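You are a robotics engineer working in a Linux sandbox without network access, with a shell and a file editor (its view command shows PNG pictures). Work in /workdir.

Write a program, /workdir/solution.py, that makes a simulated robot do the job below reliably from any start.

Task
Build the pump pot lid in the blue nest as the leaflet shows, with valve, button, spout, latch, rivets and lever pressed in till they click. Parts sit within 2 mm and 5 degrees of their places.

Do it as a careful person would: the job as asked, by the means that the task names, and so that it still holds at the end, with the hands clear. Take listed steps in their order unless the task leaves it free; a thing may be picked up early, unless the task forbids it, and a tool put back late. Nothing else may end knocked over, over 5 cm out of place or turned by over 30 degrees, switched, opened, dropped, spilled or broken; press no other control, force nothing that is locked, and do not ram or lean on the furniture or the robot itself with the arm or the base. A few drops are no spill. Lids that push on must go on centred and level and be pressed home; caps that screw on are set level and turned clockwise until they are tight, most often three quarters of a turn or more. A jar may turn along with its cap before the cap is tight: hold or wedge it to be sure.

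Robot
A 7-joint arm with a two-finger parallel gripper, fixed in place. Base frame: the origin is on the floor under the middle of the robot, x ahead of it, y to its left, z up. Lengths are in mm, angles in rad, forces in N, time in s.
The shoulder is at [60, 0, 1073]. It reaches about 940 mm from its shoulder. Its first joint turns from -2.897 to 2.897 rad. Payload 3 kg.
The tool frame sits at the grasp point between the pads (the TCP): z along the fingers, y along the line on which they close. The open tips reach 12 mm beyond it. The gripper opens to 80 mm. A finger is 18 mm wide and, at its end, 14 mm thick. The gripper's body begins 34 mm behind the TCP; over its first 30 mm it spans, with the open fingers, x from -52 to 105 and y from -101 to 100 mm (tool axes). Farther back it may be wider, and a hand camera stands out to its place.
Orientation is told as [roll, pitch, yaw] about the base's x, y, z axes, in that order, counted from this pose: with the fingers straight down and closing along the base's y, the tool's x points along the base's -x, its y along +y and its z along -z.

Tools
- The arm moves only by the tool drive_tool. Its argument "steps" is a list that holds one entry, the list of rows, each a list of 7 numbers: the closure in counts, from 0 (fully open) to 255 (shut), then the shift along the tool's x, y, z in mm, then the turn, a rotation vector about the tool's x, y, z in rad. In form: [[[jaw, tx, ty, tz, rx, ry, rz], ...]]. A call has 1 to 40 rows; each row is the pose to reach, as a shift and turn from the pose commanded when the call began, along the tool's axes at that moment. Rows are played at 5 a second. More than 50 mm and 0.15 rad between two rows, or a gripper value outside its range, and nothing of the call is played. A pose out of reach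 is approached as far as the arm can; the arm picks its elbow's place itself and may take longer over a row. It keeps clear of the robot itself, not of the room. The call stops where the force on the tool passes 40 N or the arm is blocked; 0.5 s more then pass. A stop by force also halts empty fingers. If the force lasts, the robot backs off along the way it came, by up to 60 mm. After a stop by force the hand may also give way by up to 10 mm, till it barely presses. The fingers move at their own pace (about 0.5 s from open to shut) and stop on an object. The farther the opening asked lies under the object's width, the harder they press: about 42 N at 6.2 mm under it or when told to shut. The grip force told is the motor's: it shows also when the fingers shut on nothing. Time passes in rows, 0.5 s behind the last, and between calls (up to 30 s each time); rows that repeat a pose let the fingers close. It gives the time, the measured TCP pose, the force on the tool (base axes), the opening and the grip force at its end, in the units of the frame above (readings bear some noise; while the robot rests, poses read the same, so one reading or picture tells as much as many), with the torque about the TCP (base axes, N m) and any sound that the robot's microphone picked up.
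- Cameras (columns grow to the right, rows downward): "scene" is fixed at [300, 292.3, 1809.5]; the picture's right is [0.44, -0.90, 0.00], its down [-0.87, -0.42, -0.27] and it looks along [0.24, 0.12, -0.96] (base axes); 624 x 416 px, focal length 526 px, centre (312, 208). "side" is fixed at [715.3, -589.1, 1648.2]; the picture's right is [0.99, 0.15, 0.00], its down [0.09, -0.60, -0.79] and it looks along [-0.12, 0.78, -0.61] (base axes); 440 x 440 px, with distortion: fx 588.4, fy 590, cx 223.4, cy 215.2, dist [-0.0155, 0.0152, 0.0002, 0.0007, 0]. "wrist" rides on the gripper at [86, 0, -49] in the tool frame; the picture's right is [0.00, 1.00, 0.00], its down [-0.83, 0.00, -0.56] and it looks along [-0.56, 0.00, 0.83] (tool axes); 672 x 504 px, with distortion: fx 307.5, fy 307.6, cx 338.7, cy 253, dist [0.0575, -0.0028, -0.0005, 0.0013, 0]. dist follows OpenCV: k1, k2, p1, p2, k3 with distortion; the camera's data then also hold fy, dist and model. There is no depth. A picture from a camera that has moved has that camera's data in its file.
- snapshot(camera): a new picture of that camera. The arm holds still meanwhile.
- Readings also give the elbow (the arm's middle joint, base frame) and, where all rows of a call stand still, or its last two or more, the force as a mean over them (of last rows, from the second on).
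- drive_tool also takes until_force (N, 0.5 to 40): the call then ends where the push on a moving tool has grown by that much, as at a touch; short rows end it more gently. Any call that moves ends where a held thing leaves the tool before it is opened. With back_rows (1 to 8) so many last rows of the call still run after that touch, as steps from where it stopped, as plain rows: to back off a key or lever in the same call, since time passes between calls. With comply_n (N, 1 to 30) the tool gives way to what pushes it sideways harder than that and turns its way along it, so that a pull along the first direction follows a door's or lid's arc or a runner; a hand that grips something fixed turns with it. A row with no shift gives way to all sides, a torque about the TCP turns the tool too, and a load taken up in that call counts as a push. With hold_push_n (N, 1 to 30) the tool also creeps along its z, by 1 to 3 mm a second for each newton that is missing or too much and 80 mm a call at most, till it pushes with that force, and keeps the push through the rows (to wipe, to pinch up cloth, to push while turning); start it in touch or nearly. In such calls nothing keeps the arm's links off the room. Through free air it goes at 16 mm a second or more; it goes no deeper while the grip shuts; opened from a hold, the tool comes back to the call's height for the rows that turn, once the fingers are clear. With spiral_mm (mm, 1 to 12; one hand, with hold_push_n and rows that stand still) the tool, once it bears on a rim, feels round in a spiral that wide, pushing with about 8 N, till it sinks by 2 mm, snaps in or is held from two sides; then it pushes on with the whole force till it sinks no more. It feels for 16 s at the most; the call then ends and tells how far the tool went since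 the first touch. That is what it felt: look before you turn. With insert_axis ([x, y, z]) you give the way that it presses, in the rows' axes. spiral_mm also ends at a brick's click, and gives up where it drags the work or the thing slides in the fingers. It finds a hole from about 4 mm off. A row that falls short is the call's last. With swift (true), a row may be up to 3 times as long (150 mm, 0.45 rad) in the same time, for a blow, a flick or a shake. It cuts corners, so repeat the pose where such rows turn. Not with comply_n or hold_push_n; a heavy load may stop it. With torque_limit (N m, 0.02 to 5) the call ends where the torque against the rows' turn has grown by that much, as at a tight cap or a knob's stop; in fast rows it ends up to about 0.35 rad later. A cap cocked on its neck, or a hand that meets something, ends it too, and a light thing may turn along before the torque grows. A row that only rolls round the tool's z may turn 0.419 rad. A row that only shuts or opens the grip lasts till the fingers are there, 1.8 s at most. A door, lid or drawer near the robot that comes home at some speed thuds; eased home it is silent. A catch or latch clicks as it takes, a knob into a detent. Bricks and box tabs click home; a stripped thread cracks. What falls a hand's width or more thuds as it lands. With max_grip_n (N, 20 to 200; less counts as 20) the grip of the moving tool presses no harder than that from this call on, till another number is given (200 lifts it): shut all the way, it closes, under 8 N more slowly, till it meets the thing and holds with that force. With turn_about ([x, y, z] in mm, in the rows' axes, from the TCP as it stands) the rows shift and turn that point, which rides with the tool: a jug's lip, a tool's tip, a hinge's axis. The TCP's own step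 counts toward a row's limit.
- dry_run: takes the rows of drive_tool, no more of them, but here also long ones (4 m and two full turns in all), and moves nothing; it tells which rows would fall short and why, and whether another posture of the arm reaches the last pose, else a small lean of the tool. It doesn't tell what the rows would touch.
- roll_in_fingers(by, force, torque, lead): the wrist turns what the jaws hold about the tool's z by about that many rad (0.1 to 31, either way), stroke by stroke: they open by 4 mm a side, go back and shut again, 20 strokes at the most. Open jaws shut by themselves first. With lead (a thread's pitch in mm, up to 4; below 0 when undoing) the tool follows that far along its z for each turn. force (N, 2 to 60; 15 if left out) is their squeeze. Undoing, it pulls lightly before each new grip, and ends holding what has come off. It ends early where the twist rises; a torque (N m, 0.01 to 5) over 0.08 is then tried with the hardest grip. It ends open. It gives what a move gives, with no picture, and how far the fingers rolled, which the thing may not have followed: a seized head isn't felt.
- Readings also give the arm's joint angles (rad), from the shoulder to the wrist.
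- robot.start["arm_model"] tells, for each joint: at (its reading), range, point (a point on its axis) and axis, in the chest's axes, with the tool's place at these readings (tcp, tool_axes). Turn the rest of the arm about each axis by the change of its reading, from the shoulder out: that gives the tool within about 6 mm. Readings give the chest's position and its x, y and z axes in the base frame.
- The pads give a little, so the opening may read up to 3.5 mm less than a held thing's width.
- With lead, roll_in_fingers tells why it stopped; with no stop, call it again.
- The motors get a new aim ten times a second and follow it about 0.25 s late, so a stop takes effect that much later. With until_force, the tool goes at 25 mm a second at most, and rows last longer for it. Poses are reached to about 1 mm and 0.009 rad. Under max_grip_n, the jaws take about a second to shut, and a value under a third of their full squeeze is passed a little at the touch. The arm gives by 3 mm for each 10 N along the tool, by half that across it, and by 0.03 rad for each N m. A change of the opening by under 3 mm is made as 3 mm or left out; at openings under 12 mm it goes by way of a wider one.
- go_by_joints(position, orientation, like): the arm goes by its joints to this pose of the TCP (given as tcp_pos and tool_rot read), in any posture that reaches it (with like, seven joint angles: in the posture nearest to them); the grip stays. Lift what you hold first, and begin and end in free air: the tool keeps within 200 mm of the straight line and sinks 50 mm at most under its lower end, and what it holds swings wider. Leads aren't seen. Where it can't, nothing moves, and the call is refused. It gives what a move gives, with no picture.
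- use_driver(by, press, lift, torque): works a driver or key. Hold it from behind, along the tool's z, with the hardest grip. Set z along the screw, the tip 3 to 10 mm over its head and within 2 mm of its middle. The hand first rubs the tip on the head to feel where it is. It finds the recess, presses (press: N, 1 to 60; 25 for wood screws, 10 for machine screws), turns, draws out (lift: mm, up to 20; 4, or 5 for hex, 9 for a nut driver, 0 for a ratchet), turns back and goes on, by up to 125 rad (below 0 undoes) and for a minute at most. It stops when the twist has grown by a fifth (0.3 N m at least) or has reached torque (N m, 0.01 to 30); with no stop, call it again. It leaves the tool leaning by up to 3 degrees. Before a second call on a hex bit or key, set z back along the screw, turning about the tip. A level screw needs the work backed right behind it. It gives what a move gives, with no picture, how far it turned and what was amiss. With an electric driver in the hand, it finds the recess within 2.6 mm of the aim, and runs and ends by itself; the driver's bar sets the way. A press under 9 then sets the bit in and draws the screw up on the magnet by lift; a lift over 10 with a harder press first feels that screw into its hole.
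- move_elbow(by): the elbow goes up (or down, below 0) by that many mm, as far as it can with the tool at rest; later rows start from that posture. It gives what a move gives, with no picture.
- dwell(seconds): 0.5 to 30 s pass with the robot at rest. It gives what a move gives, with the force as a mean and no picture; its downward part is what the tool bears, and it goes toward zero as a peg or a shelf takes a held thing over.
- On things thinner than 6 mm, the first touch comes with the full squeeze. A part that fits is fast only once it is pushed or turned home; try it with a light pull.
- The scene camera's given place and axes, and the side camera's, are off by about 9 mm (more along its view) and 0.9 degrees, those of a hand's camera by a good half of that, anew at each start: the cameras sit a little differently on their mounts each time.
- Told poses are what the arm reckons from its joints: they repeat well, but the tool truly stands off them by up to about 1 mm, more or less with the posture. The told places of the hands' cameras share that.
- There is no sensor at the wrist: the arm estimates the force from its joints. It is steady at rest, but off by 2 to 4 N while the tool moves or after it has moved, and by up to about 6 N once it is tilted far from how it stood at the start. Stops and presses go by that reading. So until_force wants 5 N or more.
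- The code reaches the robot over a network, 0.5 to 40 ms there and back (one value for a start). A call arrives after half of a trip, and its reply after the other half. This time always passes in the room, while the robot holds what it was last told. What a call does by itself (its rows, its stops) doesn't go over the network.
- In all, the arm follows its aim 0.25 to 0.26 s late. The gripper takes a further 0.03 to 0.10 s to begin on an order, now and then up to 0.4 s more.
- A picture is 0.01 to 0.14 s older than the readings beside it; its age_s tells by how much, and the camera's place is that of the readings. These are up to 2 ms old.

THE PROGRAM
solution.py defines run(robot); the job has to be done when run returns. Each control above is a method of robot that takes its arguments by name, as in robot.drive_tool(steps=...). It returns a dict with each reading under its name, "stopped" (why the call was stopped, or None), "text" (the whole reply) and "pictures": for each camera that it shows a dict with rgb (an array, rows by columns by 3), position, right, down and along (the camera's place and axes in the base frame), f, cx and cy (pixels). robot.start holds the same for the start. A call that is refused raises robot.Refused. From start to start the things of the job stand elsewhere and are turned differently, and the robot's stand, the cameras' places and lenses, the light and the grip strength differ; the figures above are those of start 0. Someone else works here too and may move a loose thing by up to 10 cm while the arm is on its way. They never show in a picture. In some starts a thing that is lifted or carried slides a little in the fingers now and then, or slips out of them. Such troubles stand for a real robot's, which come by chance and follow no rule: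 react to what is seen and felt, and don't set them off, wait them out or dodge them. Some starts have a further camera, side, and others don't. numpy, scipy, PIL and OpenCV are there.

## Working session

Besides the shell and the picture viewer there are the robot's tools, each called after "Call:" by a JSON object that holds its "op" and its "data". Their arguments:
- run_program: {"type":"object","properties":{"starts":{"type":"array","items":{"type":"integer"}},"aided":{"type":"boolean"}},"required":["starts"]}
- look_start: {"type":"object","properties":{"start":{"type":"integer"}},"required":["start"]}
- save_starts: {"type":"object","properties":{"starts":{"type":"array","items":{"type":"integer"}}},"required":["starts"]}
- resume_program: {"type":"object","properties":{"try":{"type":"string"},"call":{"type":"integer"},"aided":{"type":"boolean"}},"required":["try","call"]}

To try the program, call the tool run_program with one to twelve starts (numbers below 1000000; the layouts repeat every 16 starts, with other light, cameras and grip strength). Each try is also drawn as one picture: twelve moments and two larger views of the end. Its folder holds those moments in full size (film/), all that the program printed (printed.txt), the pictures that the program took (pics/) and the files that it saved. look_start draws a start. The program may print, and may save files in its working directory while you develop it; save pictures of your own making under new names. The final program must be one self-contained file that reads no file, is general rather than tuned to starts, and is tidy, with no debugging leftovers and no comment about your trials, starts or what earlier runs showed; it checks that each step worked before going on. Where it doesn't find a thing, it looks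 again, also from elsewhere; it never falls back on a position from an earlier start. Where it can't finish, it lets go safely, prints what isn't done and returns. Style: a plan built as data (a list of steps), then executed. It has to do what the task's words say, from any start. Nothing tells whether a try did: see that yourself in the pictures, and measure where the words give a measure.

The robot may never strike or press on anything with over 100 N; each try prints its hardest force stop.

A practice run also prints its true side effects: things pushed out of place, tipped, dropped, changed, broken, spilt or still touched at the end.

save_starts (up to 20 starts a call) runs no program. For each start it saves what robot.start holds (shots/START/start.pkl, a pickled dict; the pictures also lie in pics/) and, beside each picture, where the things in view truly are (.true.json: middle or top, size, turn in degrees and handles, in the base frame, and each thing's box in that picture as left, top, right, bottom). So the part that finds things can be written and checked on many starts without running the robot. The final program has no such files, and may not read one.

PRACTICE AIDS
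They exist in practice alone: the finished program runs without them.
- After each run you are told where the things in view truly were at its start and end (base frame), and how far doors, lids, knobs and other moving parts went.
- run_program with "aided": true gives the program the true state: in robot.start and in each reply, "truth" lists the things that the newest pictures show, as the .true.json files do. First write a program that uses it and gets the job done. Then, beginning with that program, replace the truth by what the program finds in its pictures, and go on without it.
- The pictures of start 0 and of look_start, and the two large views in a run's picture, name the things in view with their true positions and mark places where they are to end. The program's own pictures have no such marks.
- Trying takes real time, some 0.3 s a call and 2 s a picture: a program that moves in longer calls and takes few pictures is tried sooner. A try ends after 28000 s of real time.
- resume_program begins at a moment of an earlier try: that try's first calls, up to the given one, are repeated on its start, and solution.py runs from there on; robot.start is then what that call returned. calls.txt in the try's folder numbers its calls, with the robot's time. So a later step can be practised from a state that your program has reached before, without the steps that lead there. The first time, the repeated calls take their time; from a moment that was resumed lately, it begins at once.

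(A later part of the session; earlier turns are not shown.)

```bash
cd /workdir/dev; cat p50_arm.py; cat show.py
```

```text
# ---------------------------------------------------------------------------
# The arm
# ---------------------------------------------------------------------------

FINGERS_DOWN = np.diag([-1.0, 1.0, -1.0, 1.0])
FULL_OPENING = 80.0
TIP = 12.0
GIVE = 0.4


LOG = []  #dbg
KNOWN = ("t", "tcp_pos", "tool_rot", "wrist_force", "wrist_torque", "gripper_width", "gripper_force", "joint angles", "elbow", "joints allow a turn about the tool's z of", "chest position", "chest axes", "mean force", "stops so far")  #dbg
class Trouble(Exception):
    """A step did not go as it should."""


def tool_pose(place, yaw, lean=0.0):
    """Fingers down at this yaw; a lean above 0 lifts the side of the camera."""
    return level(*place, yaw) @ turn(Y * lean) @ FINGERS_DOWN


@functools.cache
def finger_shape(opening):
    shape = Shape(blur=0.7)
    for half, inner, outer, z0, z1 in ((9, 0, 14, -6, TIP), (9.5, 7, 21, -14, -6), (10.5, 12, 27, -24, -14),
                                       (10.5, 2, 27, -38, -24)):
        for side in (-1, 1):
            shape.box(-half, half, *sorted((side * (opening / 2 + inner), side * (opening / 2 + outer))), z0, z1)
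    return shape


@functools.cache
def finger_points(opening):
    """Points on the fingers: close together at the tips, wider apart behind them."""
    shape = finger_shape(opening)
    return np.vstack(list(shape.skins(3.6))[:2] + list(shape.skins(7.0))[2:])


def make_hand_body():
    shape = Shape().box(-22, 22, -101, 101, -50, -35).box(-32, 32, -102, 102, -100, -50)
    shape.box(-52, -22, -24, 24, -85, -44).box(74, 97, -22, 22, -76, -44).box(32, 105, -22, 22, -90, -62)
    return shape.tube(46, -165, -100).box(30, 85, -75, 75, -160, -108).tube(62, -280, -165)


HAND_BODY = make_hand_body().skin(8.0)


Posture = collections.namedtuple("Posture", "margin joints wrist")


class Kinematics:
    """The arm's joints, to foresee whether a pose is in easy reach and where the wrist then is."""

    def __init__(self, start):
        model = start["arm_model"]
        chest = pose(np.array(start["chest axes"], float).T, start["chest position"])
        self.home = np.array(model["at"])
        self.low, self.high = np.array(model["range"]).T
        self.points = apply(chest, model["point"])
        self.axes = unit(np.array(model["axis"]) @ chest[:3, :3].T)
        self.tool = chest @ pose(Rotation.from_matrix(np.array(model["tool_axes"]).T).as_matrix(), model["tcp"])
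        self.shoulder = self.points[0]
        self.twists = np.zeros((len(self.home), 4, 4))
        self.twists[:, :3, :3] = np.cross(np.eye(3), self.axes[:, None])
        self.twists[:, :3, 3] = np.cross(self.points, self.axes)

    def forward(self, joints):
        """The tool's pose, and a point on each joint's axis and its direction."""
        turns = (joints - self.home)[:, None, None]
        links = np.eye(4) + np.sin(turns) * self.twists + (1 - np.cos(turns)) * (self.twists @ self.twists)
        chain = np.array(list(itertools.accumulate(links, np.matmul)))
        points, axes = (np.einsum("kij,kj->ki", chain[:, :3, :3], vectors) for vectors in (self.points, self.axes))
        return chain[-1] @ self.tool, points + chain[:, :3, 3], axes

    def split(self, tool):
        """The tool's swing away from straight down, and its yaw within the turn that the wrist allows."""
        swing = align(-Z, tool[:3, 2])
        yaw = bearing(-(swing[:3, :3].T @ tool[:3, 0]))
        middle = bearing(tool[:3, 3] - self.shoulder) + math.pi / 4
        return rotvec(swing), middle + wrap(yaw - middle)

    def solve(self, tool, joints):
        """The posture next to these joint angles that reaches the pose without a swing of the elbow.

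        Its margin (rad) tells how far it is from a joint's end or a dead point; wrist holds points inside the wrist.
        """
        joints, free = np.array(joints, float), [0, 1, 3, 4, 5, 6]
        for _ in range(25):
            reached, points, axes = self.forward(joints)
            error = np.r_[(tool[:3, 3] - reached[:3, 3]) / 300, cv2.Rodrigues(tool[:3, :3] @ reached[:3, :3].T)[0][:, 0]]
            slopes = np.c_[np.cross(axes, reached[:3, 3] - points) / 300, axes].T
            if norm(error) < 0.003:
                middle = (self.low + self.high) / 2
                joints = middle + wrap(joints - middle)
                elbow_bend, agility = joints[3] - 0.55, 3 * (np.linalg.svd(slopes, compute_uv=False)[-1] - 0.07)
                wrist = points[5] + np.array([75 * axes[5], -75 * axes[5], 100 * unit(points[3] - points[5])])
                return Posture(min(*(joints - self.low), *(self.high - joints), elbow_bend, agility), joints, wrist)
            step = np.linalg.solve(slopes[:, free].T @ slopes[:, free] + 0.002 * np.eye(6), slopes[:, free].T @ error)
            joints[free] += step * min(1.0, 0.5 / norm(step))
        return Posture(-np.inf, joints, tool[None, :3, 3])

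    def steer(self, joints, place):
        """These joint angles, with those of the shoulder and the elbow changed to bring the tool to the place."""
        joints, free = np.array(joints), [0, 1, 3]
        for _ in range(6):
            reached, points, axes = self.forward(joints)
            slopes = np.cross(axes, reached[:3, 3] - points)[free]
            joints[free] += np.linalg.solve(slopes @ slopes.T + 900 * np.eye(3), slopes @ (place - reached[:3, 3]))
        return joints

    def posture(self, tool):
        """The easiest posture for the pose with the elbow up; the wrist can be bent either way."""
        heading = bearing(tool[:3, 3] - self.shoulder)
        usual = self.solve(tool, [heading, 0.4, 0.0, 2.0, 0.0, 0.8, heading - self.split(tool)[1]])
        if not -1 < usual.margin < 0.3 or usual.joints[5] > 0.6:
            return usual
        flipped = self.solve(tool, usual.joints + (0, 0, 0, 0, math.pi, -2 * usual.joints[5], math.pi))
        return max(usual, flipped, key=lambda posture: posture.margin)


class Arm:
    """Moves the tool. at is where it is, aim where it was told to be; short moves are reckoned from the aim."""

    def __init__(self, robot):
        self.robot = robot
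        self.model = Kinematics(robot.start)
        self.jaw = self.counts(robot.start["gripper_width"])
        self.bias = np.zeros(6)
        self.clicks, self.pops, self.emptied = 0, 0, False
        self._read(robot.start)
        self.aim = self.at

    @staticmethod
    def counts(opening):
        return float(np.clip(round(255 * (1 - opening / FULL_OPENING)), 0, 255))

    def _read(self, reply):
        self.told = pose(Rotation.from_euler("xyz", reply["tool_rot"]).as_matrix(), reply["tcp_pos"]) @ FINGERS_DOWN
        self.force, self.joints = np.array(reply["wrist_force"], float), np.array(reply["joint angles"], float)
        self.opening = float(reply["gripper_width"])
        self.stopped = bool(reply["stopped"]) or "out of reach" in reply["text"]
        self.knocked = "passed its limit" in reply["text"] or "blocked" in reply["text"]
        heard = " ".join(line for line in reply["text"].splitlines() if line.startswith("heard"))
        self.clicks += heard.count("snap") + heard.count("click")
        self.pops += heard.count("pop")
        self.emptied |= "left the tool" in reply["text"]
        self.reply = reply  #dbg
        LOG.append((reply["t"], np.round(self.at[:3, 3], 1), reply["wrist_force"], self.opening, np.round(reply["joint angles"], 2).tolist(), [l.replace("the force on the tool changed by as much as was asked; the commanded pose now lies on the row's line, as far along as the tool got", "touch").split("; the commanded")[0] for l in reply["text"].splitlines() if l.split(":")[0] not in KNOWN]))  #dbg

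    @property
    def at(self):
        return nudge(self.told, self.bias)

    @property
    def yaw(self):
        return self.model.split(self.at)[1]

    def learn(self, tool):
        """Takes over the tool's pose from the hand's camera, which tells it more finely."""
        self.bias, self.aim = difference(tool, self.told), tool

    def play(self, poses, **options):
        local = [inverse(self.aim) @ goal for goal in poses]
        rows = [[self.jaw, *map(float, step[:3, 3]), *map(float, rotvec(step))] for step in local]
        self._read(self.robot.drive_tool(steps=[rows], **options))
        far = norm(local[-1][:3, 3]) + 300 * norm(rotvec(local[-1])) > 70
        self.aim = self.at if far or self.stopped or "spiral_mm" in options else poses[-1]

    def between(self, a, b, step=45.0, angle=0.13):
        """Poses on the straight way from a to b, the wrist turning the way that its range allows."""
        (swing_a, yaw_a), (swing_b, yaw_b) = self.model.split(a), self.model.split(b)
        turned = math.hypot(yaw_b - yaw_a, norm(swing_b - swing_a)) * 1.1
        count = int(max(1, math.ceil(norm(b[:3, 3] - a[:3, 3]) / step), math.ceil(turned / angle)))
        return [shift(a[:3, 3] + share * (b[:3, 3] - a[:3, 3])) @ turn(swing_a + share * (swing_b - swing_a))
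                @ tool_pose((0, 0, 0), yaw_a + share * (yaw_b - yaw_a)) for share in np.arange(1, count + 1) / count]

    def move(self, goal, step=45.0, opening=None, **options):
        """Goes straight to the goal; True unless it was stopped or fell short."""
        if opening is not None:
            self.jaw = self.counts(opening)
        while True:
            poses = self.between(self.aim, goal, step)
            count = 40 if norm(rotvec(inverse(self.aim) @ poses[0])) < 0.06 else 20
            self.play(poses[:count], **options)
            if self.stopped or len(poses) <= count:
                return not self.stopped

    def rise(self, height, **options):
        return self.move(raised(self.aim, height), **options)

    def rest(self):
        self.play([self.aim])

    def legs_through(self, stops, like):
        """For each leg from stop to stop, joint angles close together; no legs where the straight way must do.

        Of the stops in between only the places count, while the wrist passes on to a posture like the given one.
        """
        first, last = self.model.solve(stops[0], self.joints), self.model.solve(stops[-1], like)
        change = last.joints - first.joints
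        if first.margin < -1 or last.margin < 0.03 or len(stops) == 2 and np.abs(change).max() < 0.3:
            return []
        shares = (1 - np.cos(np.linspace(0, math.pi, len(stops)))) / 2
        joints = [self.model.steer(first.joints + share * change, stop[:3, 3]) for share, stop in zip(shares, stops)]
        return [np.linspace(a, b, 2 + int(np.abs(b - a).max() / 0.02)) for a, b in zip(joints, joints[1:])]

    def sweep(self, way, goal):
        """Goes by the joints along this way to the goal, in pieces short enough to keep to it and to be accepted."""
        pieces = max(1, math.ceil(np.abs(way[-1] - way[0])[:6].max() / 1.2))
        reached, *stops = np.linspace(way[0], way[-1], pieces + 1)
        while stops:
            tool = (goal if len(stops) == 1 else self.model.forward(stops[0])[0]) @ FINGERS_DOWN
            euler = Rotation.from_matrix(tool[:3, :3]).as_euler("xyz")
            try:
                self._read(self.robot.go_by_joints(position=tool[:3, 3].tolist(), orientation=euler.tolist(),
                                                   like=stops[0].tolist()))
            except self.robot.Refused:
                if np.abs(stops[0] - reached).max() < 0.5:
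                    raise
                stops.insert(0, (reached + stops[0]) / 2)
                continue
            reached, self.aim = stops.pop(0), self.at
            if self.stopped:
                return False
        return True

    def press(self, forces):
        """Pushes straight down, holding its line, with each of the forces in turn until something clicks; then eases off."""
        clicks, aim, start, idle = self.clicks, self.aim, self.at[:3, 3], self.force[2]
        for force in forces:
            drift = (self.at[:3, 3] - start) * (1, 1, 0)
            deeper = np.clip(GIVE * (force + idle - self.force[2]), 1.0, 8.0)
            if not self.move(shift(-np.clip(drift, -1.5, 1.5) - deeper * Z) @ self.aim, step=3.0):
                return
            (self.clicks > clicks or force == forces[-1]) and say("   pushing", aim[2, 3] - self.aim[2, 3], self.at[:3, 3] - start, self.force, LOG[-1][-1])  #dbg
            if self.clicks > clicks:
                break
        self.move(raised(aim, self.at[2, 3] - aim[2, 3]))

    def feel_in(self, radius):
        """Presses lightly downward and feels round for the hole."""
        self.play([self.aim] * 2, hold_push_n=8, spiral_mm=radius, insert_axis=[float(-k) for k in self.at[2, :3]])

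    def set_jaws(self, opening, **options):
        self.jaw = self.counts(opening)
        self.play([self.aim], **options)
from data import *
NAMES.update(jig=JIG,rack=RACK)
def lv(f):
    o=pickle.load(open(f,'rb')); v=View(o['picture']); v.pose=o['pose']; v.tool=o['tool']; v.fingers=[(finger_shape(round(o['opening'])),v.tool)]; v.name=os.path.basename(f)[:-4]
    v.items=[(NAMES[n],w) for n,w in o['items']]; return v
def tile(v,size=400,k=1.5,marks=True):
    p,w=v.items[0]; m=apply(w,p.middle); half=max(45,k*p.radius*v.focal[0]/norm(m-v.eye))
    items=[(q.shape,x,[(r.shape,y) for r,y in v.items if r is not q]) for q,x in v.items] if marks else []
    im=overlay(v,items,v.project(m),half,size/2/half); return cv2.resize(im,(size,size))
if __name__=='__main__':
    run=glob.glob(f'/workdir/runs/{sys.argv[1]}')[0]; fs=[f for a in sys.argv[2:] for f in sorted(glob.glob(f'{run}/v{a}*.pkl'))]
    n=len(fs); cols=min(n,4 if n>6 or n==4 else 3)
    grid([tile(lv(f),int(os.environ.get('S',320 if n>3 else 420)),float(os.environ.get('K',1.6)),not os.environ.get('RAW')) for f in fs],cols)
```

```bash
cd /workdir/dev; export OMP_NUM_THREADS=1; K=2.2 S=520 python show.py 025_start32 105 106 130 131; cat p40_parts.py
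```

```text
# ---------------------------------------------------------------------------
# The jig, the rack and the parts. Each part's z points up once it is built in,
# and its -y toward the spout.
# ---------------------------------------------------------------------------

PLATE_TOP, NEST_TOP, RACK_TOP, BORE = 8.0, 26.0, 30.2, 22.6
RIVET_PLACES = [polar(42, math.radians(degrees))[:2] for degrees in (60, 180, 300)]
RACK_HOLES = [(-77, -22), (-37, -22), (3, -22)]


class Part:
    """A shape with its colours and the ways in which it rests on a flat top.

    rests are turns of the part; the first is the way in which it usually lies. slumps are ways in which it
    may also end after a fall, propped on its peg.
    peg is its length below its origin, of which proud stays out of the rack; holes are x, y and yaw there.
    """

    def __init__(self, name, shape, paint, rests=(np.eye(4),), slumps=(), round_=False, peg=0.0, proud=0.0, holes=()):
        self.name, self.shape, self.paint, self.round, self.peg, self.proud = name, shape, paint, round_, peg, proud
        self.sockets = [level(x, y, RACK_TOP + proud, yaw) for x, y, yaw in holes]
        self.skin = shape.skin(3.0)
        self.middle = (self.skin.min(0) + self.skin.max(0)) / 2
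        self.radius = float(np.linalg.norm(self.skin - self.middle, axis=1).max())
        top = self.skin[self.skin[:, 2] > self.skin[:, 2].max() - 0.3]
        self.crown = (top.min(0) + top.max(0)) / 2
        self.rests = [self.laid(rest) for rest in rests]
        self.slumps = [self.laid(slump) for slump in slumps]

    def laid(self, turned):
        """The part turned so, with its middle over the origin and its lowest point on the level of the origin."""
        middle = apply(turned, self.middle)
        return shift(-middle[0], -middle[1], -apply(turned, self.skin)[:, 2].min()) @ turned

    def crust(self):
        return self.shape.crust()

    def angle_between(self, a, b):
        if self.round:
            return math.acos(np.clip(a[:3, 2] @ b[:3, 2], -1, 1))
        return norm(rotvec(a @ inverse(b)))

    def lies_flat(self, where):
        ups = np.array([rest[2, :3] for rest in self.rests + self.slumps]) - where[2, :3]
        return np.linalg.norm(ups[:, 2 * self.round:], axis=1).min() < 0.08

    def resting_poses(self, place):
        """All the ways to rest with its middle over this place of a top."""
        count = 36 if self.radius < 40 else 60
        return [level(*place, yaw) @ rest for rest in self.rests + self.slumps
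                for yaw in ([0.0] if self.round and abs(rest[2, 2]) > 0.9 else angles(count))]


UPRIGHT, UPSIDE_DOWN = np.eye(4), turn(X * math.pi)
ON_FRONT, ON_BACK = turn(X * math.pi / 2), turn(X * -math.pi / 2)
ON_RIGHT, ON_LEFT = turn(Y * math.pi / 2), turn(Y * -math.pi / 2)


def make_jig():
    shape = Shape().box(-62, 62, -98, 58, 0, PLATE_TOP).frame(-61.7, 61.7, -97.8, 57.6, PLATE_TOP)
    shape.tube(46, PLATE_TOP, NEST_TOP - 0.7, bore=BORE).ring(46, NEST_TOP - 0.7).ring(46, PLATE_TOP + 0.05)
    shape.flank(46, 9, 25).ring(BORE, PLATE_TOP + 0.05)
    for x in (-17, 17):
        shape.tube(4.5, PLATE_TOP, 47, (x, -68)).flank(4.45, 12, 42, (x, -68), 10)
    plate = np.array([(x, y, PLATE_TOP) for x in (-54, -40, 40, 54) for y in (-80, -60, 44)])
    return Part("jig", shape, [("blue", circle_points(34, NEST_TOP)), ("pale", plate)])


def make_rack():
    shape = Shape().box(-99, 99, -42, 42, 0, RACK_TOP).box(-102, 102, -45, 45, 0, 4)
    shape.frame(-98.9, 98.9, -41.9, 41.9, RACK_TOP).frame(6.35, 27.65, 17, 23, RACK_TOP, 1)
    for at, radius in [(hole, 3.45) for hole in RACK_HOLES] + [((71, -12), 4.95), ((71, 4), 3.45)]:
        shape.ring(radius, RACK_TOP, at, 1, 20)
    top = np.array([(x, y, RACK_TOP) for x in (-57, -15, 45, 88) for y in (-33, -5, 33)])
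    return Part("rack", shape, [("grey", top)])


def make_housing():
    shape = Shape().tube(51.7, 14, 58, bore=49.3).tube(51.7, 14, 18).tube(22, 0, 14).tube(11.7, 18, 28, bore=4.5)
    shape.ring(51.4, 58).ring(49.3, 58, sign=1).flank(51.8, 22, 55).ring(11.6, 28.05, sign=-1).ring(30.1, 23.7, count=40)
    for at in RIVET_PLACES:
        shape.tube(7, 18, 58, at, bore=4.2).ring(7, 58.05, at, -1, 24).ring(3.35, 57, at, 1, 14)
    shape.box(-12, 12, -91, -51, 22, 38).outline([(-12, -55), (-12, -90.9), (12, -90.9), (12, -55)], 38.05, count=16)
    shape.ring(4.8, 38.05, (0, -81), 1, 20).ring(3.35, 38.05, (0, -65), 1, 16)
    shape.line((-12, -91, 22), (-12, -55, 22), count=8).line((12, -91, 22), (12, -55, 22), count=8)
    shape.box(-12.8, 12.8, 51, 63.5, 22, 48).outline([(12.8, 53), (12.8, 63.5), (-12.8, 63.5), (-12.8, 53)], 48.05, count=10)
    shape.frame(-10.5, 10.5, 55.3, 61.6, 48.05, 1, 7)
    body = np.vstack([circle_points(46, 45), circle_points(25, 25, 8), line_points((0, -58, 30), (0, -86, 30), 8)])
    return Part("housing", shape, [("dark", body)])


def make_cover():
    shape = Shape().tube(55, 0, 7.5, bore=52.3).tube(55, 7.5, 9.6, bore=26.2).tube(29.4, 9.6, 28.4, bore=26.2)
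    shape.ring(55, 9.5).ring(55, 0.7).ring(29.4, 28.3).ring(26.2, 28.3).flank(29.4, 12, 27, count=8).ring(26.2, 8.7, sign=1)
    for at in RIVET_PLACES:
        shape.ring(3.3, 10.1, at, 1, 20)
    shape.frame(38.85, 45.15, -3.15, 3.15, 10.1, 1, 6)
    shape.outline([(0, -50.2), (5.6, -37), (-5.6, -37), (0, -50.2)], 10.1, -1, 12)
    arrow = np.array([(x, y, 10.1) for x, y in ((0, -39), (0, -41), (0, -43), (-1.5, -39.5), (1.5, -39.5))])
    return Part("cover", shape, [("blue", circle_points(49, 10, 14)), ("pale", arrow)])


def make_valve():
    shape = Shape().tube(9, 0, 11.2).tube(7.5, 11.2, 12.7).tube(4.5, -10, 0)
    shape.ring(9, 0.05).ring(9, 11.2).ring(7.5, 12.7).ring(2.1, 12.7, sign=1, count=10).flank(9, 0, 11).flank(4.5, -9, 0)
    shape.ring(3.7, -10)
    return Part("valve", shape, [("green", circle_points(5, 6, 8))], [ON_RIGHT, UPSIDE_DOWN], [turn(Y * 1.15)], True,
                peg=10, holes=[(-77.2, 18.2, 0)])


def make_spring():
    shape = Shape(see_through=True).tube(16.4, 1.4, 30.6, bore=14.2).tube(15.5, 0, 32, bore=15.1)
    shape.ring(16.5, 31, sign=-1).ring(14.1, 31, sign=1).ring(16.5, 1, sign=-1).ring(14.1, 1, sign=1)
    return Part("spring", shape, [("wire", np.vstack([circle_points(15.3, 30.8, 24), circle_points(15.3, 1.2, 8)]))],
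                [UPRIGHT, ON_RIGHT], round_=True)


def make_bellows():
    shape = Shape().tube(28, 0, 39.2).ring(28, 39).ring(28, 1.2).flank(28, 3, 37).ring(12.3, 39.6, sign=1)
    return Part("bellows", shape, [("pale", np.vstack([circle_points(21, 38), circle_points(24, 10, 8)]))],
                [UPRIGHT, ON_RIGHT], round_=True)


def make_button():
    shape = Shape().tube(25, 0, 18.6).tube(18, 18.6, 21.7).tube(11.5, -7, 0)
    shape.ring(25.1, 18.6).ring(25.1, 0.3).flank(25.1, 1, 18, count=8).ring(17.8, 21.8)
    shape.ring(11.5, -7).flank(11.5, -7, 0)
    return Part("button", shape, [("grey", circle_points(21.5, 19))], [UPRIGHT, ON_RIGHT, UPSIDE_DOWN], round_=True)


def make_spout():
    shape = Shape().box(-10.6, 10.6, 0, 23, 1, 11).box(-10, 10, 0, 23.6, 1, 11).box(-10, 10, 0, 23, 0.4, 11.6)
    shape.box(-2, 2, -8.6, 0, 1, 11).box(-2, 2, -8, 0, 0.4, 11.6)
    half = [(10, 23)] + [(2 + 8 * math.cos(angle), -8 * math.sin(angle)) for angle in np.linspace(0, math.pi / 2, 5)]
    rim = half + [(-x, y) for x, y in half[::-1]] + half[:1]
    for (a, b), z in itertools.product(zip(rim, rim[1:]), (1, 11)):
        shape.rod(0.6, (*a, z), (*b, z), int(math.dist(a, b) / 2.5))
    for side in (-1, 1):
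        shape.tube(8.6, 1, 11, (2 * side, 0)).tube(8, 0.4, 11.6, (2 * side, 0))
        shape.flank(8.6, 1, 11, (2 * side, 0), 4).flank(0.6, 1, 11, (10 * side, 23), 4)
    for radius, length, at in ((4.55, 24.8, (0, 0)), (3.05, 10.8, (0, 16))):
        shape.tube(radius, 1.5 - length, 0, at).tube(radius - 1.3, -length, 1.5 - length, at)
        shape.flank(radius, 1.5 - length, -1, at).ring(radius - 1.3, -length, at).ring(radius, 1.5 - length, at, count=12)
    pins = np.vstack([line_points((0, 0, -8), (0, 0, -22)), line_points((0, 16, -5), (0, 16, -9), 3)])
    return Part("spout", shape, [("pale", pins)], [ON_LEFT, ON_RIGHT, UPSIDE_DOWN, ON_BACK],
                [turn(Y * 1.33), turn(Y * -1.33), turn(X * -1.23)], peg=24.8, holes=[(71, -12, 0)])


def make_latch():
    shape = Shape().block(-9.8, 9.8, -2.5, 2.5, -26.8, 1.2).pillow(2.6, -12, 12, -2.5, 11.4, 0, 13.2)
    body = np.vstack([line_points((x, 0, -24), (x, 0, -3), 4) for x in (-6, 6)] + [line_points((-8, 4, 6), (8, 4, 6), 4)])
    return Part("latch", shape, [("red", body)], [ON_FRONT, turn(X * -1.27), ON_RIGHT, ON_LEFT, UPSIDE_DOWN],
                peg=26.8, proud=10.3, holes=[(17, 20, 0), (17, 20, math.pi)])


def make_rivet():
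    shape = Shape().tube(6.5, 0, 8.4).tube(5.15, 8.4, 10.1).tube(3, -12.5, 0).tube(1.6, -14.1, -12.5)
    shape.flank(6.5, 0, 8.4, count=8).ring(6.5, 0, count=24).ring(5.15, 10.1, count=24).ring(6.5, 8.4, count=12)
    shape.flank(3, -12.5, 0, count=10).ring(1.6, -14.1, count=10)
    body = np.vstack([line_points((0, 0, -11), (0, 0, -3), 4), circle_points(3, 5, 5)])
    return Part("rivet", shape, [("pale", body)], [ON_RIGHT, UPSIDE_DOWN], round_=True,
                peg=14.1, holes=[(*hole, 0) for hole in RACK_HOLES])


def make_lever():
    shape = Shape().tube(7.5, 0, 12.4).tube(6.1, 12.4, 13.9).ring(7.5, 0.05).ring(7.5, 12.4).ring(6.1, 13.9)
    shape.flank(7.5, 0, 12.4).block(-4, 4, -22.2, -6.5, 0.8, 10.2).block(-2.9, 2.9, -2.9, 2.9, -9, 0, 3)
    body = np.vstack([circle_points(4, 7, 6), line_points((0, -9, 6), (0, -19, 6), 4)])
    return Part("lever", shape, [("yellow", body)], [ON_RIGHT @ turn(Z * 0.16), ON_LEFT @ turn(Z * -0.16), UPSIDE_DOWN],
                peg=9, holes=[(-33.1, 24.2, k * math.pi / 2) for k in range(4)])


JIG, RACK = make_jig(), make_rack()
HOUSING, VALVE, SPRING, BELLOWS, BUTTON = make_housing(), make_valve(), make_spring(), make_bellows(), make_button()
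SPOUT, LATCH, COVER, RIVET, LEVER = make_spout(), make_latch(), make_cover(), make_rivet(), make_lever()
```

View /tmp/a.png

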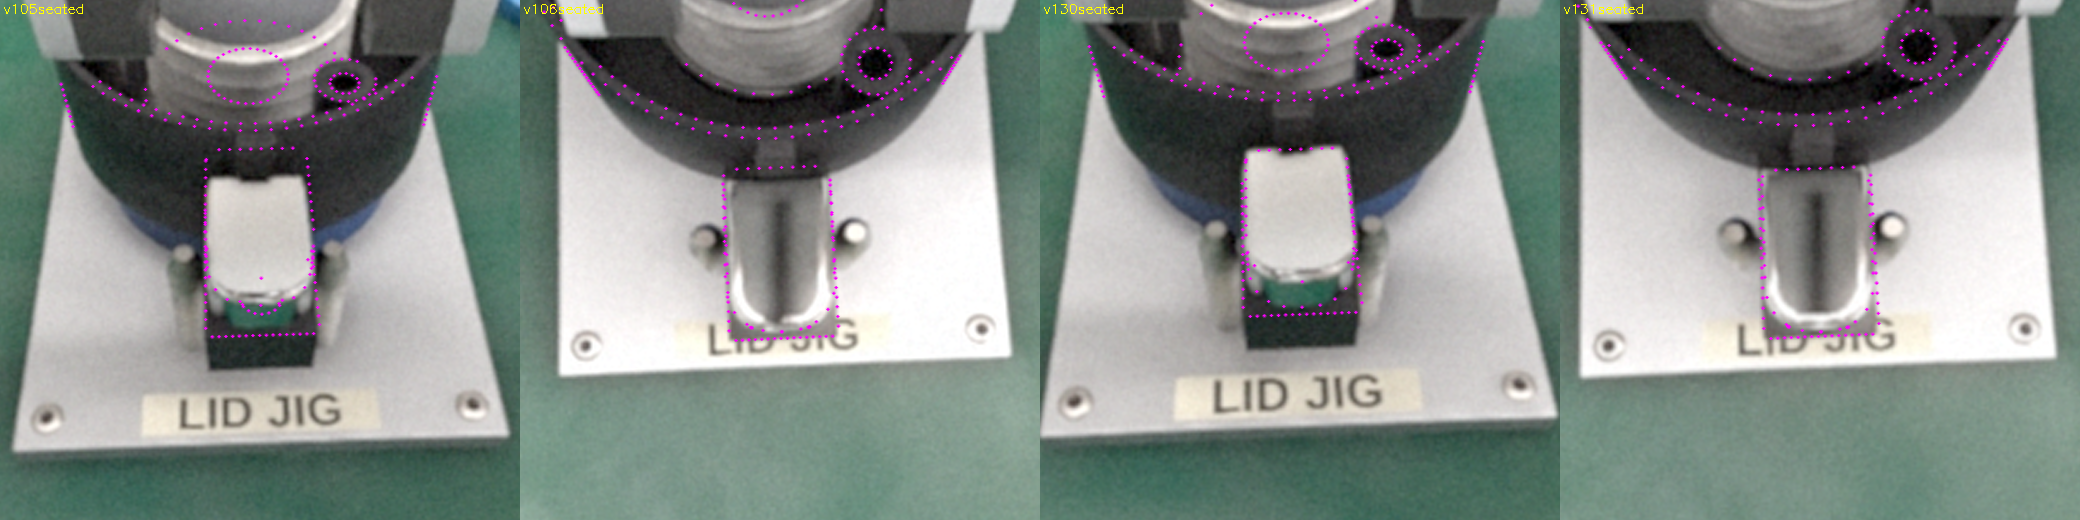

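```bash
cd /workdir/runs; grep -h "SEATED" 02[2-5]_start*/say.txt | awk '{print $2, $4}' | sort | awk '{a[$1]=a[$1]" "$2} END{for(k in a) print k, a[k]}' | cut -c1-260; echo; grep -n "rivet\|TROUBLE\|SETBACK\|confirm" 025_start50/say.txt | cut -c1-170 | head -70
```

```text
latch  0.66 0.69 0.76 0.77 0.77 0.78 0.79 0.79 0.79 0.80 0.81 0.82 0.82 0.83 0.83 0.84 0.84 0.86 0.86 0.88 0.89 0.91 0.91 0.92 0.93 0.96
bellows  0.72 0.76 0.78 0.79 0.79 0.80 0.80 0.80 0.80 0.80 0.81 0.81 0.82 0.82 0.82 0.82 0.84 0.84 0.84 0.84 0.84 0.84 0.85 0.85 0.85 0.86 0.86
spout  0.64 0.66 0.66 0.67 0.67 0.69 0.72 0.73 0.73 0.75 0.75 0.75 0.76 0.77 0.77 0.77 0.78 0.78 0.79 0.79 0.80 0.80 0.81 0.83
spring  0.52 0.53 0.56 0.57 0.57 0.58 0.58 0.59 0.59 0.60 0.60 0.60 0.61 0.61 0.61 0.61 0.61 0.61 0.63 0.63 0.64 0.64 0.65 0.65 0.67 0.68 0.69
lever  0.71 0.76 0.77 0.77 0.77 0.78 0.78 0.78 0.79 0.79 0.80 0.80 0.81 0.82 0.82 0.82 0.83 0.84 0.84 0.85
valve  0.75 0.77 0.79 0.79 0.80 0.80 0.80 0.80 0.82 0.83 0.83 0.83 0.84 0.84 0.84 0.85 0.85 0.85 0.85 0.86 0.87 0.87 0.88 0.88 0.88 0.88 0.90
cover  0.62 0.68 0.68 0.69 0.70 0.70 0.70 0.70 0.71 0.72 0.72 0.72 0.72 0.73 0.73 0.73 0.74 0.74 0.74 0.74 0.74 0.74 0.74 0.74 0.75 0.75 0.75 0.75 0.75 0.76 0.76 0.76 0.76 0.77 0.77 0.77 0.77 0.77 0.77 0.78 0.78 0.78 0.79 0.79 0.79
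button  0.68 0.68 0.70 0.71 0.72 0.72 0.73 0.75 0.76 0.77 0.78 0.78 0.78 0.78 0.79 0.80 0.80 0.80 0.80 0.80 0.81 0.81 0.82 0.82 0.83 0.85
rivet  0.54 0.57 0.59 0.61 0.62 0.63 0.63 0.65 0.66 0.66 0.67 0.67 0.67 0.67 0.68 0.68 0.69 0.70 0.70 0.71 0.71 0.71 0.71 0.72 0.72 0.73 0.73 0.73 0.74 0.74 0.74 0.75 0.75 0.75 0.75 0.76 0.76 0.76 0.76 0.77 0.77 0.77 0.78 0.78 0.78 0.79 0.79 0.79 0.79 0.80 0.8
housing  0.20 0.35 0.44 0.73 0.73 0.73 0.74 0.75 0.75 0.76 0.78 0.78 0.80 0.81 0.81 0.82 0.82 0.82 0.83 0.83 0.83 0.83 0.84 0.84 0.85 0.85 0.86 0.86 0.86 0.86

38:inspect rivet 29 [(0.87, 0)] err [-0.5 -0.6 0.5]
39: move rivet 5.17 w 15.30 lean 5 5 short 0.00 ASIDE
43:TROUBLE the rivet slipped out
44:inspect rivet 32 [(0.0, 1), (0.04, 14), (0.77, 80)] err [-0.6 -0.4 0.5]
45:inspect rivet 34 [(0.89, 0)] err [-0.5 -0.5 0.5]
46: move rivet 0.09 w 13 lean 0 0 short 0.00 ASIDE
53:inspect rivet 38 [(0.88, 1)] err [1.0 -0.2 0.3]
54: move rivet 3.31 w 13 lean 45 -45 short 6.64 RACK
63:inspect rivet 42 [(0.81, 1)] err [-0.8 -0.6 -.10]
64:inspect rivet 44 [(0.83, 0)] err [-0.3 -0.3 0.3]
65: move rivet 4.44 w 13 lean -25 65 short 6.45 RACK
69:TROUBLE the rivet slipped out
70:inspect rivet 47 [(0.0, 2), (0.54, 121), (0.46, 65)] err [-127.8 178.1 -13.9]
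71:inspect rivet 49 [(0.22, 1), (0.51, 6), (0.51, 6)] err [-127.9 172.1 -13.6]
72: move rivet 0.95 w 24.20 lean -5 -5 short 0.00 ASIDE
74:TROUBLE the rivet isn't where it was
75:inspect rivet 52 [(0.4, 2), (0.38, 2), (0.46, 22), (0.45, 275)] err [-114.6 155.5 -8.2]
76:confirm rivet 0.60
77:inspect rivet 56 [(0.39, 2), (0.44, 10), (0.59, 9), (0.47, 15)] err [-112.1 155.0 -8.5]
78:confirm rivet 0.49
79:confirm rivet 0.49
80: move rivet 3.13 w 13 lean -35 35 short 2.87 ASIDE
82:TROUBLE the rivet isn't where it was
83:inspect rivet 59 [(0.25, 1), (0.34, 8), (0.43, 8)] err [-120.2 156.7 -8.2]
84:confirm rivet 0.65
85:inspect rivet 63 [(0.88, 1)] err [-0.8 -0.6 0.3]
86:confirm rivet 0.57
87:confirm rivet 0.51
88: move rivet 1.33 w 6 lean 0 0 short 0.00 ASIDE
95:inspect rivet 67 [(0.85, 1)] err [0.2 -0.3 0.2]
96: move rivet 3.49 w 13 lean 45 -45 short 6.64 RACK
104:inspect rivet 71 [(0.74, 0)] err [-0.8 -0.9 .00]
105:inspect rivet 73 [(0.85, 1)] err [-0.2 -1.3 0.7]
106: move rivet 0.13 w 13 lean 0 0 short 0.00 ASIDE
113:inspect rivet 77 [(0.87, 2)] err [.10 -0.3 0.3]
114: move rivet 3.47 w 13 lean 45 -45 short 6.64 RACK
118:TROUBLE the rivet slipped out
119:inspect rivet 80 [(0.0, 1), (0.77, 50)] err [0.4 -1.0 0.5]
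120:inspect rivet 82 [(0.87, 0)] err [0.3 -1.0 0.4]
121: move rivet 3.50 w 13 lean 45 -45 short 6.64 RACK
130:inspect rivet 86 [(0.83, 0)] err [-0.2 -0.7 0.4]
181:TROUBLE the button sits askew in the fingers
230:inspect rivet 142 [(0.68, 0)] err [-0.2 -0.9 0.5]
231: move rivet 0.34 w 13 lean -2 0 short 0.00 COVER
243: SEATED rivet 147 0.79 base 0.70 [-0.5 0.5 0.4] tilt 0.36 yaw -0.00 err [-0.6 -0.5 0.7]
244:inspect rivet 149 [(0.7, 0)] err [-1.0 -0.8 0.3]
245: move rivet 0.55 w 13 lean 2 0 short 0.00 COVER
255: SEATED rivet 153 0.78 base 0.75 [-0.3 -.03 0.4] tilt 0.31 yaw 0.25 err [0.3 -.10 0.7]
256:inspect rivet 155 [(0.71, 0)] err [-0.8 -1.0 -.10]
257: move rivet 0.57 w 13 lean 0 0 short 0.00 COVER
267: SEATED rivet 159 0.79 base 0.79 [.04 -0.2 0.3] tilt 0.51 yaw 0.00 err [0.2 -0.8 0.5]
```

```bash
cd /workdir/dev; cat p30_view.py
```

```text
# ---------------------------------------------------------------------------
# Pictures, and fitting shapes to their edges
# ---------------------------------------------------------------------------

class View:
    """One picture with its camera. mount is how the camera truly sits against its told pose."""

    def __init__(self, picture, mount=None):
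        self.rgb = np.asarray(picture["rgb"], np.float32)
        self.tone = cv2.GaussianBlur(16.0 * np.sqrt(self.rgb + 8.0), (0, 0), 0.6)
        axes = Rotation.from_matrix(np.array([picture[k] for k in ("right", "down", "along")], float).T)
        self.told = pose(axes.as_matrix(), picture["position"])
        self.pose = self.told if mount is None else self.told @ mount
        self.focal = np.array([picture["f"], picture.get("fy", picture["f"])], float)
        self.centre = np.array([picture["cx"], picture["cy"]], float)
        self.dist = np.array(picture.get("dist", np.zeros(5)), float)
        self.fingers = []

    @property
    def eye(self):
        return self.pose[:3, 3]

    def project(self, points, camera=None):
        camera = self.pose if camera is None else camera
        local = (points - camera[:3, 3]) @ camera[:3, :3]
        depth = np.maximum(local[..., 2], 0.5 * np.hypot(local[..., 0], local[..., 1]) + 1e-6)
        x, y = local[..., 0] / depth, local[..., 1] / depth
        k1, k2, p1, p2, k3 = self.dist
        r2 = x * x + y * y
        gain = 1 + r2 * (k1 + r2 * (k2 + r2 * k3)) + 2 * (p1 * y + p2 * x)
        pixels = np.empty(np.shape(x) + (2,))
        pixels[..., 0] = (x * gain + p2 * r2) * self.focal[0] + self.centre[0]
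        pixels[..., 1] = (y * gain + p1 * r2) * self.focal[1] + self.centre[1]
        return pixels

    def rays(self, pixels):
        matrix = np.array([[self.focal[0], 0, self.centre[0]], [0, self.focal[1], self.centre[1]], [0, 0, 1]])
        flat = cv2.undistortPoints(np.asarray(pixels, float).reshape(-1, 1, 2), matrix, self.dist).reshape(-1, 2)
        return np.c_[flat, np.ones(len(flat))] @ self.pose[:3, :3].T

    def on_level(self, pixels, z):
        rays = self.rays(pixels)
        return self.eye + rays * (z - self.eye[2]) / rays[:, 2:]

    def within(self, pixels, margin=5):
        x, y, (rows, columns) = pixels[..., 0], pixels[..., 1], self.rgb.shape[:2]
        return (x > margin) & (y > margin) & (x < columns - 1 - margin) & (y < rows - 1 - margin)

    def sample(self, pixels, image=None):
        flat = pixels.reshape(-1, 2).astype(np.float32)
        grid = np.concatenate([flat, np.zeros((256 - len(flat) % 256, 2), np.float32)]).reshape(-1, 256, 2)
        image = self.tone if image is None else image
        values = cv2.remap(image, grid, None, cv2.INTER_LINEAR, borderMode=cv2.BORDER_REPLICATE)
        return values.reshape(grid.shape[0] * 256, -1)[:len(flat)].reshape(pixels.shape[:-1] + image.shape[2:])

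    def uncovered(self, others):
        """The picture's mask of what neither the fingers nor the other things may cover."""
        mask = np.ones(self.rgb.shape[:2], np.float32)
        for shape, where in (*others, *self.fingers):
            for points in shape.hulls:
                hull = cv2.convexHull(np.rint(self.project(apply(where, points))).astype(np.int32))
                cv2.fillConvexPoly(mask, hull, 0.0)
        return cv2.erode(mask, np.ones((3, 3)))

    def in_the_way(self, others, centre, radius):
        """Those of the other things and the fingers that may hide something of a ball."""
        return [(shape, where) for shape, where in (*others, *self.fingers)
                if shape.may_hide((centre - where[:3, 3]) @ where[:3, :3], radius, (self.eye - where[:3, 3]) @ where[:3, :3])]

    def open_to(self, points, screens):
        """Which points lie in the picture with none of the screens before them."""
        seen = self.within(self.project(points))
        for shape, where in screens:
            back = inverse(where)
            seen &= ~shape.hides(apply(back, points), apply(back, self.eye), shape.blur)
        return seen

    def visible(self, shape, placed, screens=()):
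        """The shape's edge rows that this picture shows."""
        eye = apply(inverse(placed), self.eye)
        rows = shape.contour(eye)
        rows = rows[~shape.hides(rows[:, :3], eye)]
        return rows[self.open_to(apply(placed, rows[:, :3]), screens)]

    def trace(self, rows, placed):
        """Pixels and outward normals of edge rows."""
        pixels = self.project(apply(placed, rows[:, :3]))
        along = unit(self.project(apply(placed, rows[:, :3] + 0.2 * rows[:, 3:6])) - pixels)
        return pixels, np.c_[-along[:, 1], along[:, 0]]

    def find_edges(self, pixels, normals, signs, reach):
        """For each pixel the offset along its normal of the likeliest edge, and that edge's weight."""
        offsets = np.arange(-reach - 1.5, reach + 1.6, 0.5)
        along = np.c_[normals[:, 1], -normals[:, 0]]
        spots = (pixels[:, None, None] + offsets[None, :, None, None] * normals[:, None, None]
                 + np.array([-1.2, 0, 1.2])[None, None, :, None] * along[:, None, None])
        profile = self.sample(spots).mean(2)
        slope = profile[:, 2:] - profile[:, :-2]
        strength = np.linalg.norm(slope, axis=2)
        strength[slope.sum(2) * signs[:, None] < 0] = 0.0
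        left, middle, right = strength[:, :-2], strength[:, 1:-1], strength[:, 2:]
        merit = np.where((middle >= left) & (middle > right), middle, 0.0)
        merit = merit * np.exp(-0.5 * (offsets[2:-2] / (0.7 * reach)) ** 2)
        best = (np.arange(len(pixels)), merit.argmax(1))
        bend = np.minimum(left[best] - 2 * middle[best] + right[best], -1e-6)
        offset = offsets[2:-2][best[1]] + 0.25 * np.clip((left[best] - right[best]) / bend, -2, 2)
        return offset, ramp(middle[best], 2.5, 9.0) * (merit[best] > 0)


def ramp(value, low, high):
    return np.clip((value - low) / (high - low), 0.0, 1.0)


def colour_share(rgb, colour):
    """How much, from 0 to 1, each pixel is of the named colour."""
    r, g, b = np.moveaxis(rgb, -1, 0)
    high, low = rgb.max(-1), rgb.min(-1)
    scale = high + 15.0
    if colour == "red":
        return ramp((r - np.maximum(g, b)) / scale, 0.2, 0.36)
    if colour == "yellow":
        return ramp((np.minimum(r, g + 20) - b) / scale, 0.2, 0.36) * ramp(g / (r + 1), 0.55, 0.7)
    if colour == "blue":
        return ramp((b - r) / scale, 0.14, 0.28) * ramp((b - g) / scale, 0.0, 0.1)
    if colour == "green":
        return ramp((g - np.maximum(r, b)) / scale, 0.15, 0.28) * ramp((r - b) / scale, -0.14, -0.07) * ramp(g, 50, 80)
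    if colour == "bench":
        return ramp((g - r) / scale, 0.04, 0.11) * ramp((g - b) / scale, -0.06, 0.0)
    if colour == "dark":
        return ramp((g - r) / scale, 0.16, 0.07) * ramp(high, 125, 85) * ramp((high - low) / scale, 0.32, 0.2)
    if colour == "wire":
        return ramp((g - r) / scale, 0.22, 0.1) * ramp(low, 45, 80)
    if colour == "grey":
        return ramp((high - low) / scale, 0.3, 0.2) * ramp((g - np.maximum(r, b)) / scale, 0.08, 0.03) * ramp(low, 30, 55)
    return ramp((high - low) / scale, 0.28, 0.16) * ramp(low, 75, 120)


def adjust(sights, spread, reaches):
    """Finds the state that lays model edges on picture edges.

    sights(state) lists (view, camera pose, shape, shape's pose, things in the way);
    spread is how far each entry of the state is expected to be from 0.
    """
    spread = np.asarray(spread, float)
    state = np.zeros(len(spread))
    for reach in reaches:
        marks = []
        for view, camera, shape, placed, screens in sights(state):
            view.pose = camera
            rows = view.visible(shape, placed, screens)
            if len(rows) == 0:
                marks.append(None)
                continue
            pixels, normals = view.trace(rows, placed)
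            offset, weight = view.find_edges(pixels, normals, rows[:, 6], reach)
            marks.append((rows[:, :3], pixels + offset[:, None] * normals, normals, weight))
        if all(mark is None for mark in marks):
            break

        def misses(at):
            return np.concatenate([((view.project(apply(placed, mark[0]), camera) - mark[1]) * mark[2]).sum(1)
                                   for (view, camera, _, placed, _), mark in zip(sights(at), marks) if mark])

        weight = np.concatenate([mark[3] for mark in marks if mark])
        miss = misses(state)
        slopes = np.stack([misses(state + step) - miss for step in np.eye(len(state)) * 1e-4], 1) / 1e-4
        change = np.zeros(len(state))
        for width in (0.8, 0.5, 0.3, 0.25):
            trust = weight / (1 + ((miss + slopes @ change) / (width * reach)) ** 2) / (0.3 * reach + 0.5) ** 2
            change = -np.linalg.solve(slopes.T @ (slopes * trust[:, None]) + np.diag(spread ** -2.0),
                                      slopes.T @ (trust * miss) + state / spread ** 2)
        state = state + change
    return state


def fit(views, part, placed, spread, others=(), reaches=(5, 3, 2, 2), pivot=None):
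    """The part's pose, refined; spread holds for shifts and turns in the pivot's frame, else about its middle."""
    middle = apply(placed, part.middle)
    pivot = shift(middle) if pivot is None else pivot
    held = inverse(pivot) @ placed
    screens = [view.in_the_way(others, middle, part.radius + 5) for view in views]

    def moved(state):
        return pivot @ nudge(np.eye(4), state) @ held

    def sights(state):
        where = moved(state)
        return [(view, view.pose, part.shape, where, hiding) for view, hiding in zip(views, screens)]

    return moved(adjust(sights, spread, reaches))


def edge_match(views, part, placed, others=()):
    """How many of the part's edges, from 0 to 1, the pictures show where they should be."""
    marks = []
    for view in views:
        rows = view.visible(part.shape, placed, view.in_the_way(others, apply(placed, part.middle), part.radius))
        if len(rows) >= 12:
            offset, weight = view.find_edges(*view.trace(rows, placed), rows[:, 6], 2)
            marks.append(weight * np.exp(-0.5 * (offset / 0.9) ** 2))
    return float(np.concatenate(marks).mean()) if marks else 0.0


def colour_match(views, part, placed, others=()):
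    marks = []
    for view, (colour, points) in itertools.product(views, part.paint):
        points = apply(placed, points)
        points = points[view.open_to(points, view.in_the_way(others, apply(placed, part.middle), part.radius))]
        if len(points):
            marks.append(colour_share(view.sample(view.project(points), view.rgb), colour))
    return float(np.concatenate(marks).mean()) if marks else 0.9


def outline_match(views, part, placed, others):
    """How well, from 0 to 1, the part covers just those pixels round it that have its colour."""
    points, middle, both, either = apply(placed, part.crust), apply(placed, part.middle), 0.0, 1.0
    for view in views:
        covered, near = np.zeros((2, *view.rgb.shape[:2]), np.uint8)
        pixels = view.project(points[view.open_to(points, view.in_the_way(others, middle, part.radius))])
        covered[tuple(np.rint(pixels).astype(int).T[::-1])] = 1
        covered = cv2.morphologyEx(covered, cv2.MORPH_CLOSE, np.ones((3, 3)))
        near = cv2.dilate(covered, np.ones((25, 25))) > 0
        share = colour_share(view.rgb[near], part.paint[0][0])
        both, either = both + np.minimum(share, covered[near]).sum(), either + np.maximum(share, covered[near]).sum()
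    return both / either


def bench_around(views, part, placed, others):
    """How much, from 0 to 1, of what lies round the part is bare bench, known things aside."""
    marks = [np.ones(2)]
    for view in views:
        pixels = view.project(apply(placed, part.skin))
        centre = (pixels.min(0) + pixels.max(0)) / 2
        ways = circle_points(1, 0, 24)[:, :2]
        ring = centre + ways * (((pixels - centre) @ ways.T).max(0) + 6)[:, None]
        points = view.on_level(ring, apply(placed, part.skin)[:, 2].min() + 1)
        seen = view.open_to(points - 0.5 * Z, view.in_the_way(others, apply(placed, part.middle), 2 * part.radius + 20))
        marks.append(colour_share(view.sample(ring, view.rgb), "bench")[seen])
    return float(np.concatenate(marks).mean())


def in_sight(views, part, placed, others):
    """How much of the part, from 0 to 1, the best of the views has in its picture with nothing before it."""
    points, middle = apply(placed, part.skin[::5]), apply(placed, part.middle)
    return max((view.open_to(points, view.in_the_way(others, middle, part.radius)).mean() for view in views), default=0.0)


def agreement(views, part, placed, others=()):
    return edge_match(views, part, placed, others) * colour_match(views, part, placed, others)


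def best_fit(views, part, guesses, spread, others=(), pivot=None):
    """The best of the fits that begin at these guesses, the first being favoured, and its edge match."""
    fits = [fit(views, part, guess, spread, others, (3, 2, 2), pivot) for guess in guesses]
    scores = [edge_match(views, part, where, others) for where in fits]
    best = np.argmax(np.array(scores) - 0.03 * (np.arange(len(fits)) > 0))
    return fits[best], scores[best]


def edge_maps(tone):
    """For eight directions, how much of an edge facing that way lies at or beside each pixel."""
    gx, gy = (cv2.Sobel(tone, cv2.CV_32F, *order, scale=0.125) for order in ((1, 0), (0, 1)))
    xx, xy, yy = (gx * gx).sum(2), (gx * gy).sum(2), (gy * gy).sum(2)
    strength = ramp(np.sqrt(xx + yy), 1.2, 6.0)
    maps = []
    for angle in np.arange(8) * math.pi / 8:
        c, s = math.cos(angle), math.sin(angle)
        facing = ((c * c * xx + 2 * c * s * xy + s * s * yy) / (xx + yy + 1e-6)) ** 4
        maps.append(cv2.GaussianBlur((strength * facing).astype(np.float32), (0, 0), 0.7))
    return np.array(maps)


def match(view, part, guesses, radius, others=(), keep=4):
    """Slides each guessed pose across the picture by up to radius; gives the best as (merit, pose)."""
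    middle = apply(guesses[0], part.middle)
    screens = view.in_the_way(others, middle, part.radius)
    per_mm = view.focal[0] / norm(middle - view.eye)
    zoom = min(1.0, max(22.0, 0.45 * part.radius) / (part.radius * per_mm))
    slide = int(math.ceil(radius * per_mm * zoom))
    half = slide + int(1.6 * part.radius * per_mm * zoom) + 4
    side = 2 * half + 1
    corner = view.project(middle) - half / zoom
    grid = corner + np.stack(np.meshgrid(*[np.arange(side)] * 2), -1) / zoom
    inside = view.within(grid, 0)
    maps = (edge_maps(view.sample(grid, cv2.GaussianBlur(view.tone, (0, 0), 0.4 / zoom))) * inside).ravel()
    rgb = view.sample(grid, view.rgb)
    shares = {colour: (colour_share(rgb, colour) * inside).ravel() for colour, _ in part.paint}
    steps = np.stack(np.meshgrid(*[np.arange(-slide, slide + 1)] * 2), -1).reshape(-1, 2)
    steps = steps[np.hypot(*steps.T) <= slide + 0.5]
    strides = steps[:, 1] * side + steps[:, 0]

    def cells(pixels):
        spot = np.clip(np.rint((pixels - corner) * zoom).astype(int), slide, side - 1 - slide)
        return (spot[:, 1] * side + spot[:, 0])[:, None]

    found = []
    for guess in guesses:
        colours = np.concatenate([shares[colour][cells(view.project(apply(guess, points))) + strides]
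                                  for colour, points in part.paint]).mean(0)
        worth = np.flatnonzero(colours > max(0.25, colours.max() - 0.45))
        rows = view.visible(part.shape, guess, screens) if len(worth) else ()
        if len(rows) < 12:
            continue
        pixels, normals = view.trace(rows[::1 + len(rows) // 130], guess)
        facing = np.rint(np.arctan2(normals[:, 1], normals[:, 0]) * 8 / math.pi).astype(int) % 8
        merit = maps[facing[:, None] * side * side + cells(pixels) + strides[worth]].mean(0) * colours[worth]
        found.append((merit.max(), guess, steps[worth[merit.argmax()]] / zoom))
    chosen = []
    for merit, guess, step in sorted(found, key=lambda entry: -entry[0]):
        if len(chosen) < keep and all(part.angle_between(guess, other) > 0.35 for _, other in chosen):
            middle = apply(guess, part.middle)
            chosen.append((merit, shift(view.on_level(view.project(middle) + step, middle[2])[0] - middle) @ guess))
    return chosen
```

```bash
cd /workdir/dev; export OMP_NUM_THREADS=1; K=6 S=420 python show.py 025_start50 049 050 056 057 && echo ok
```

```text
ok
```

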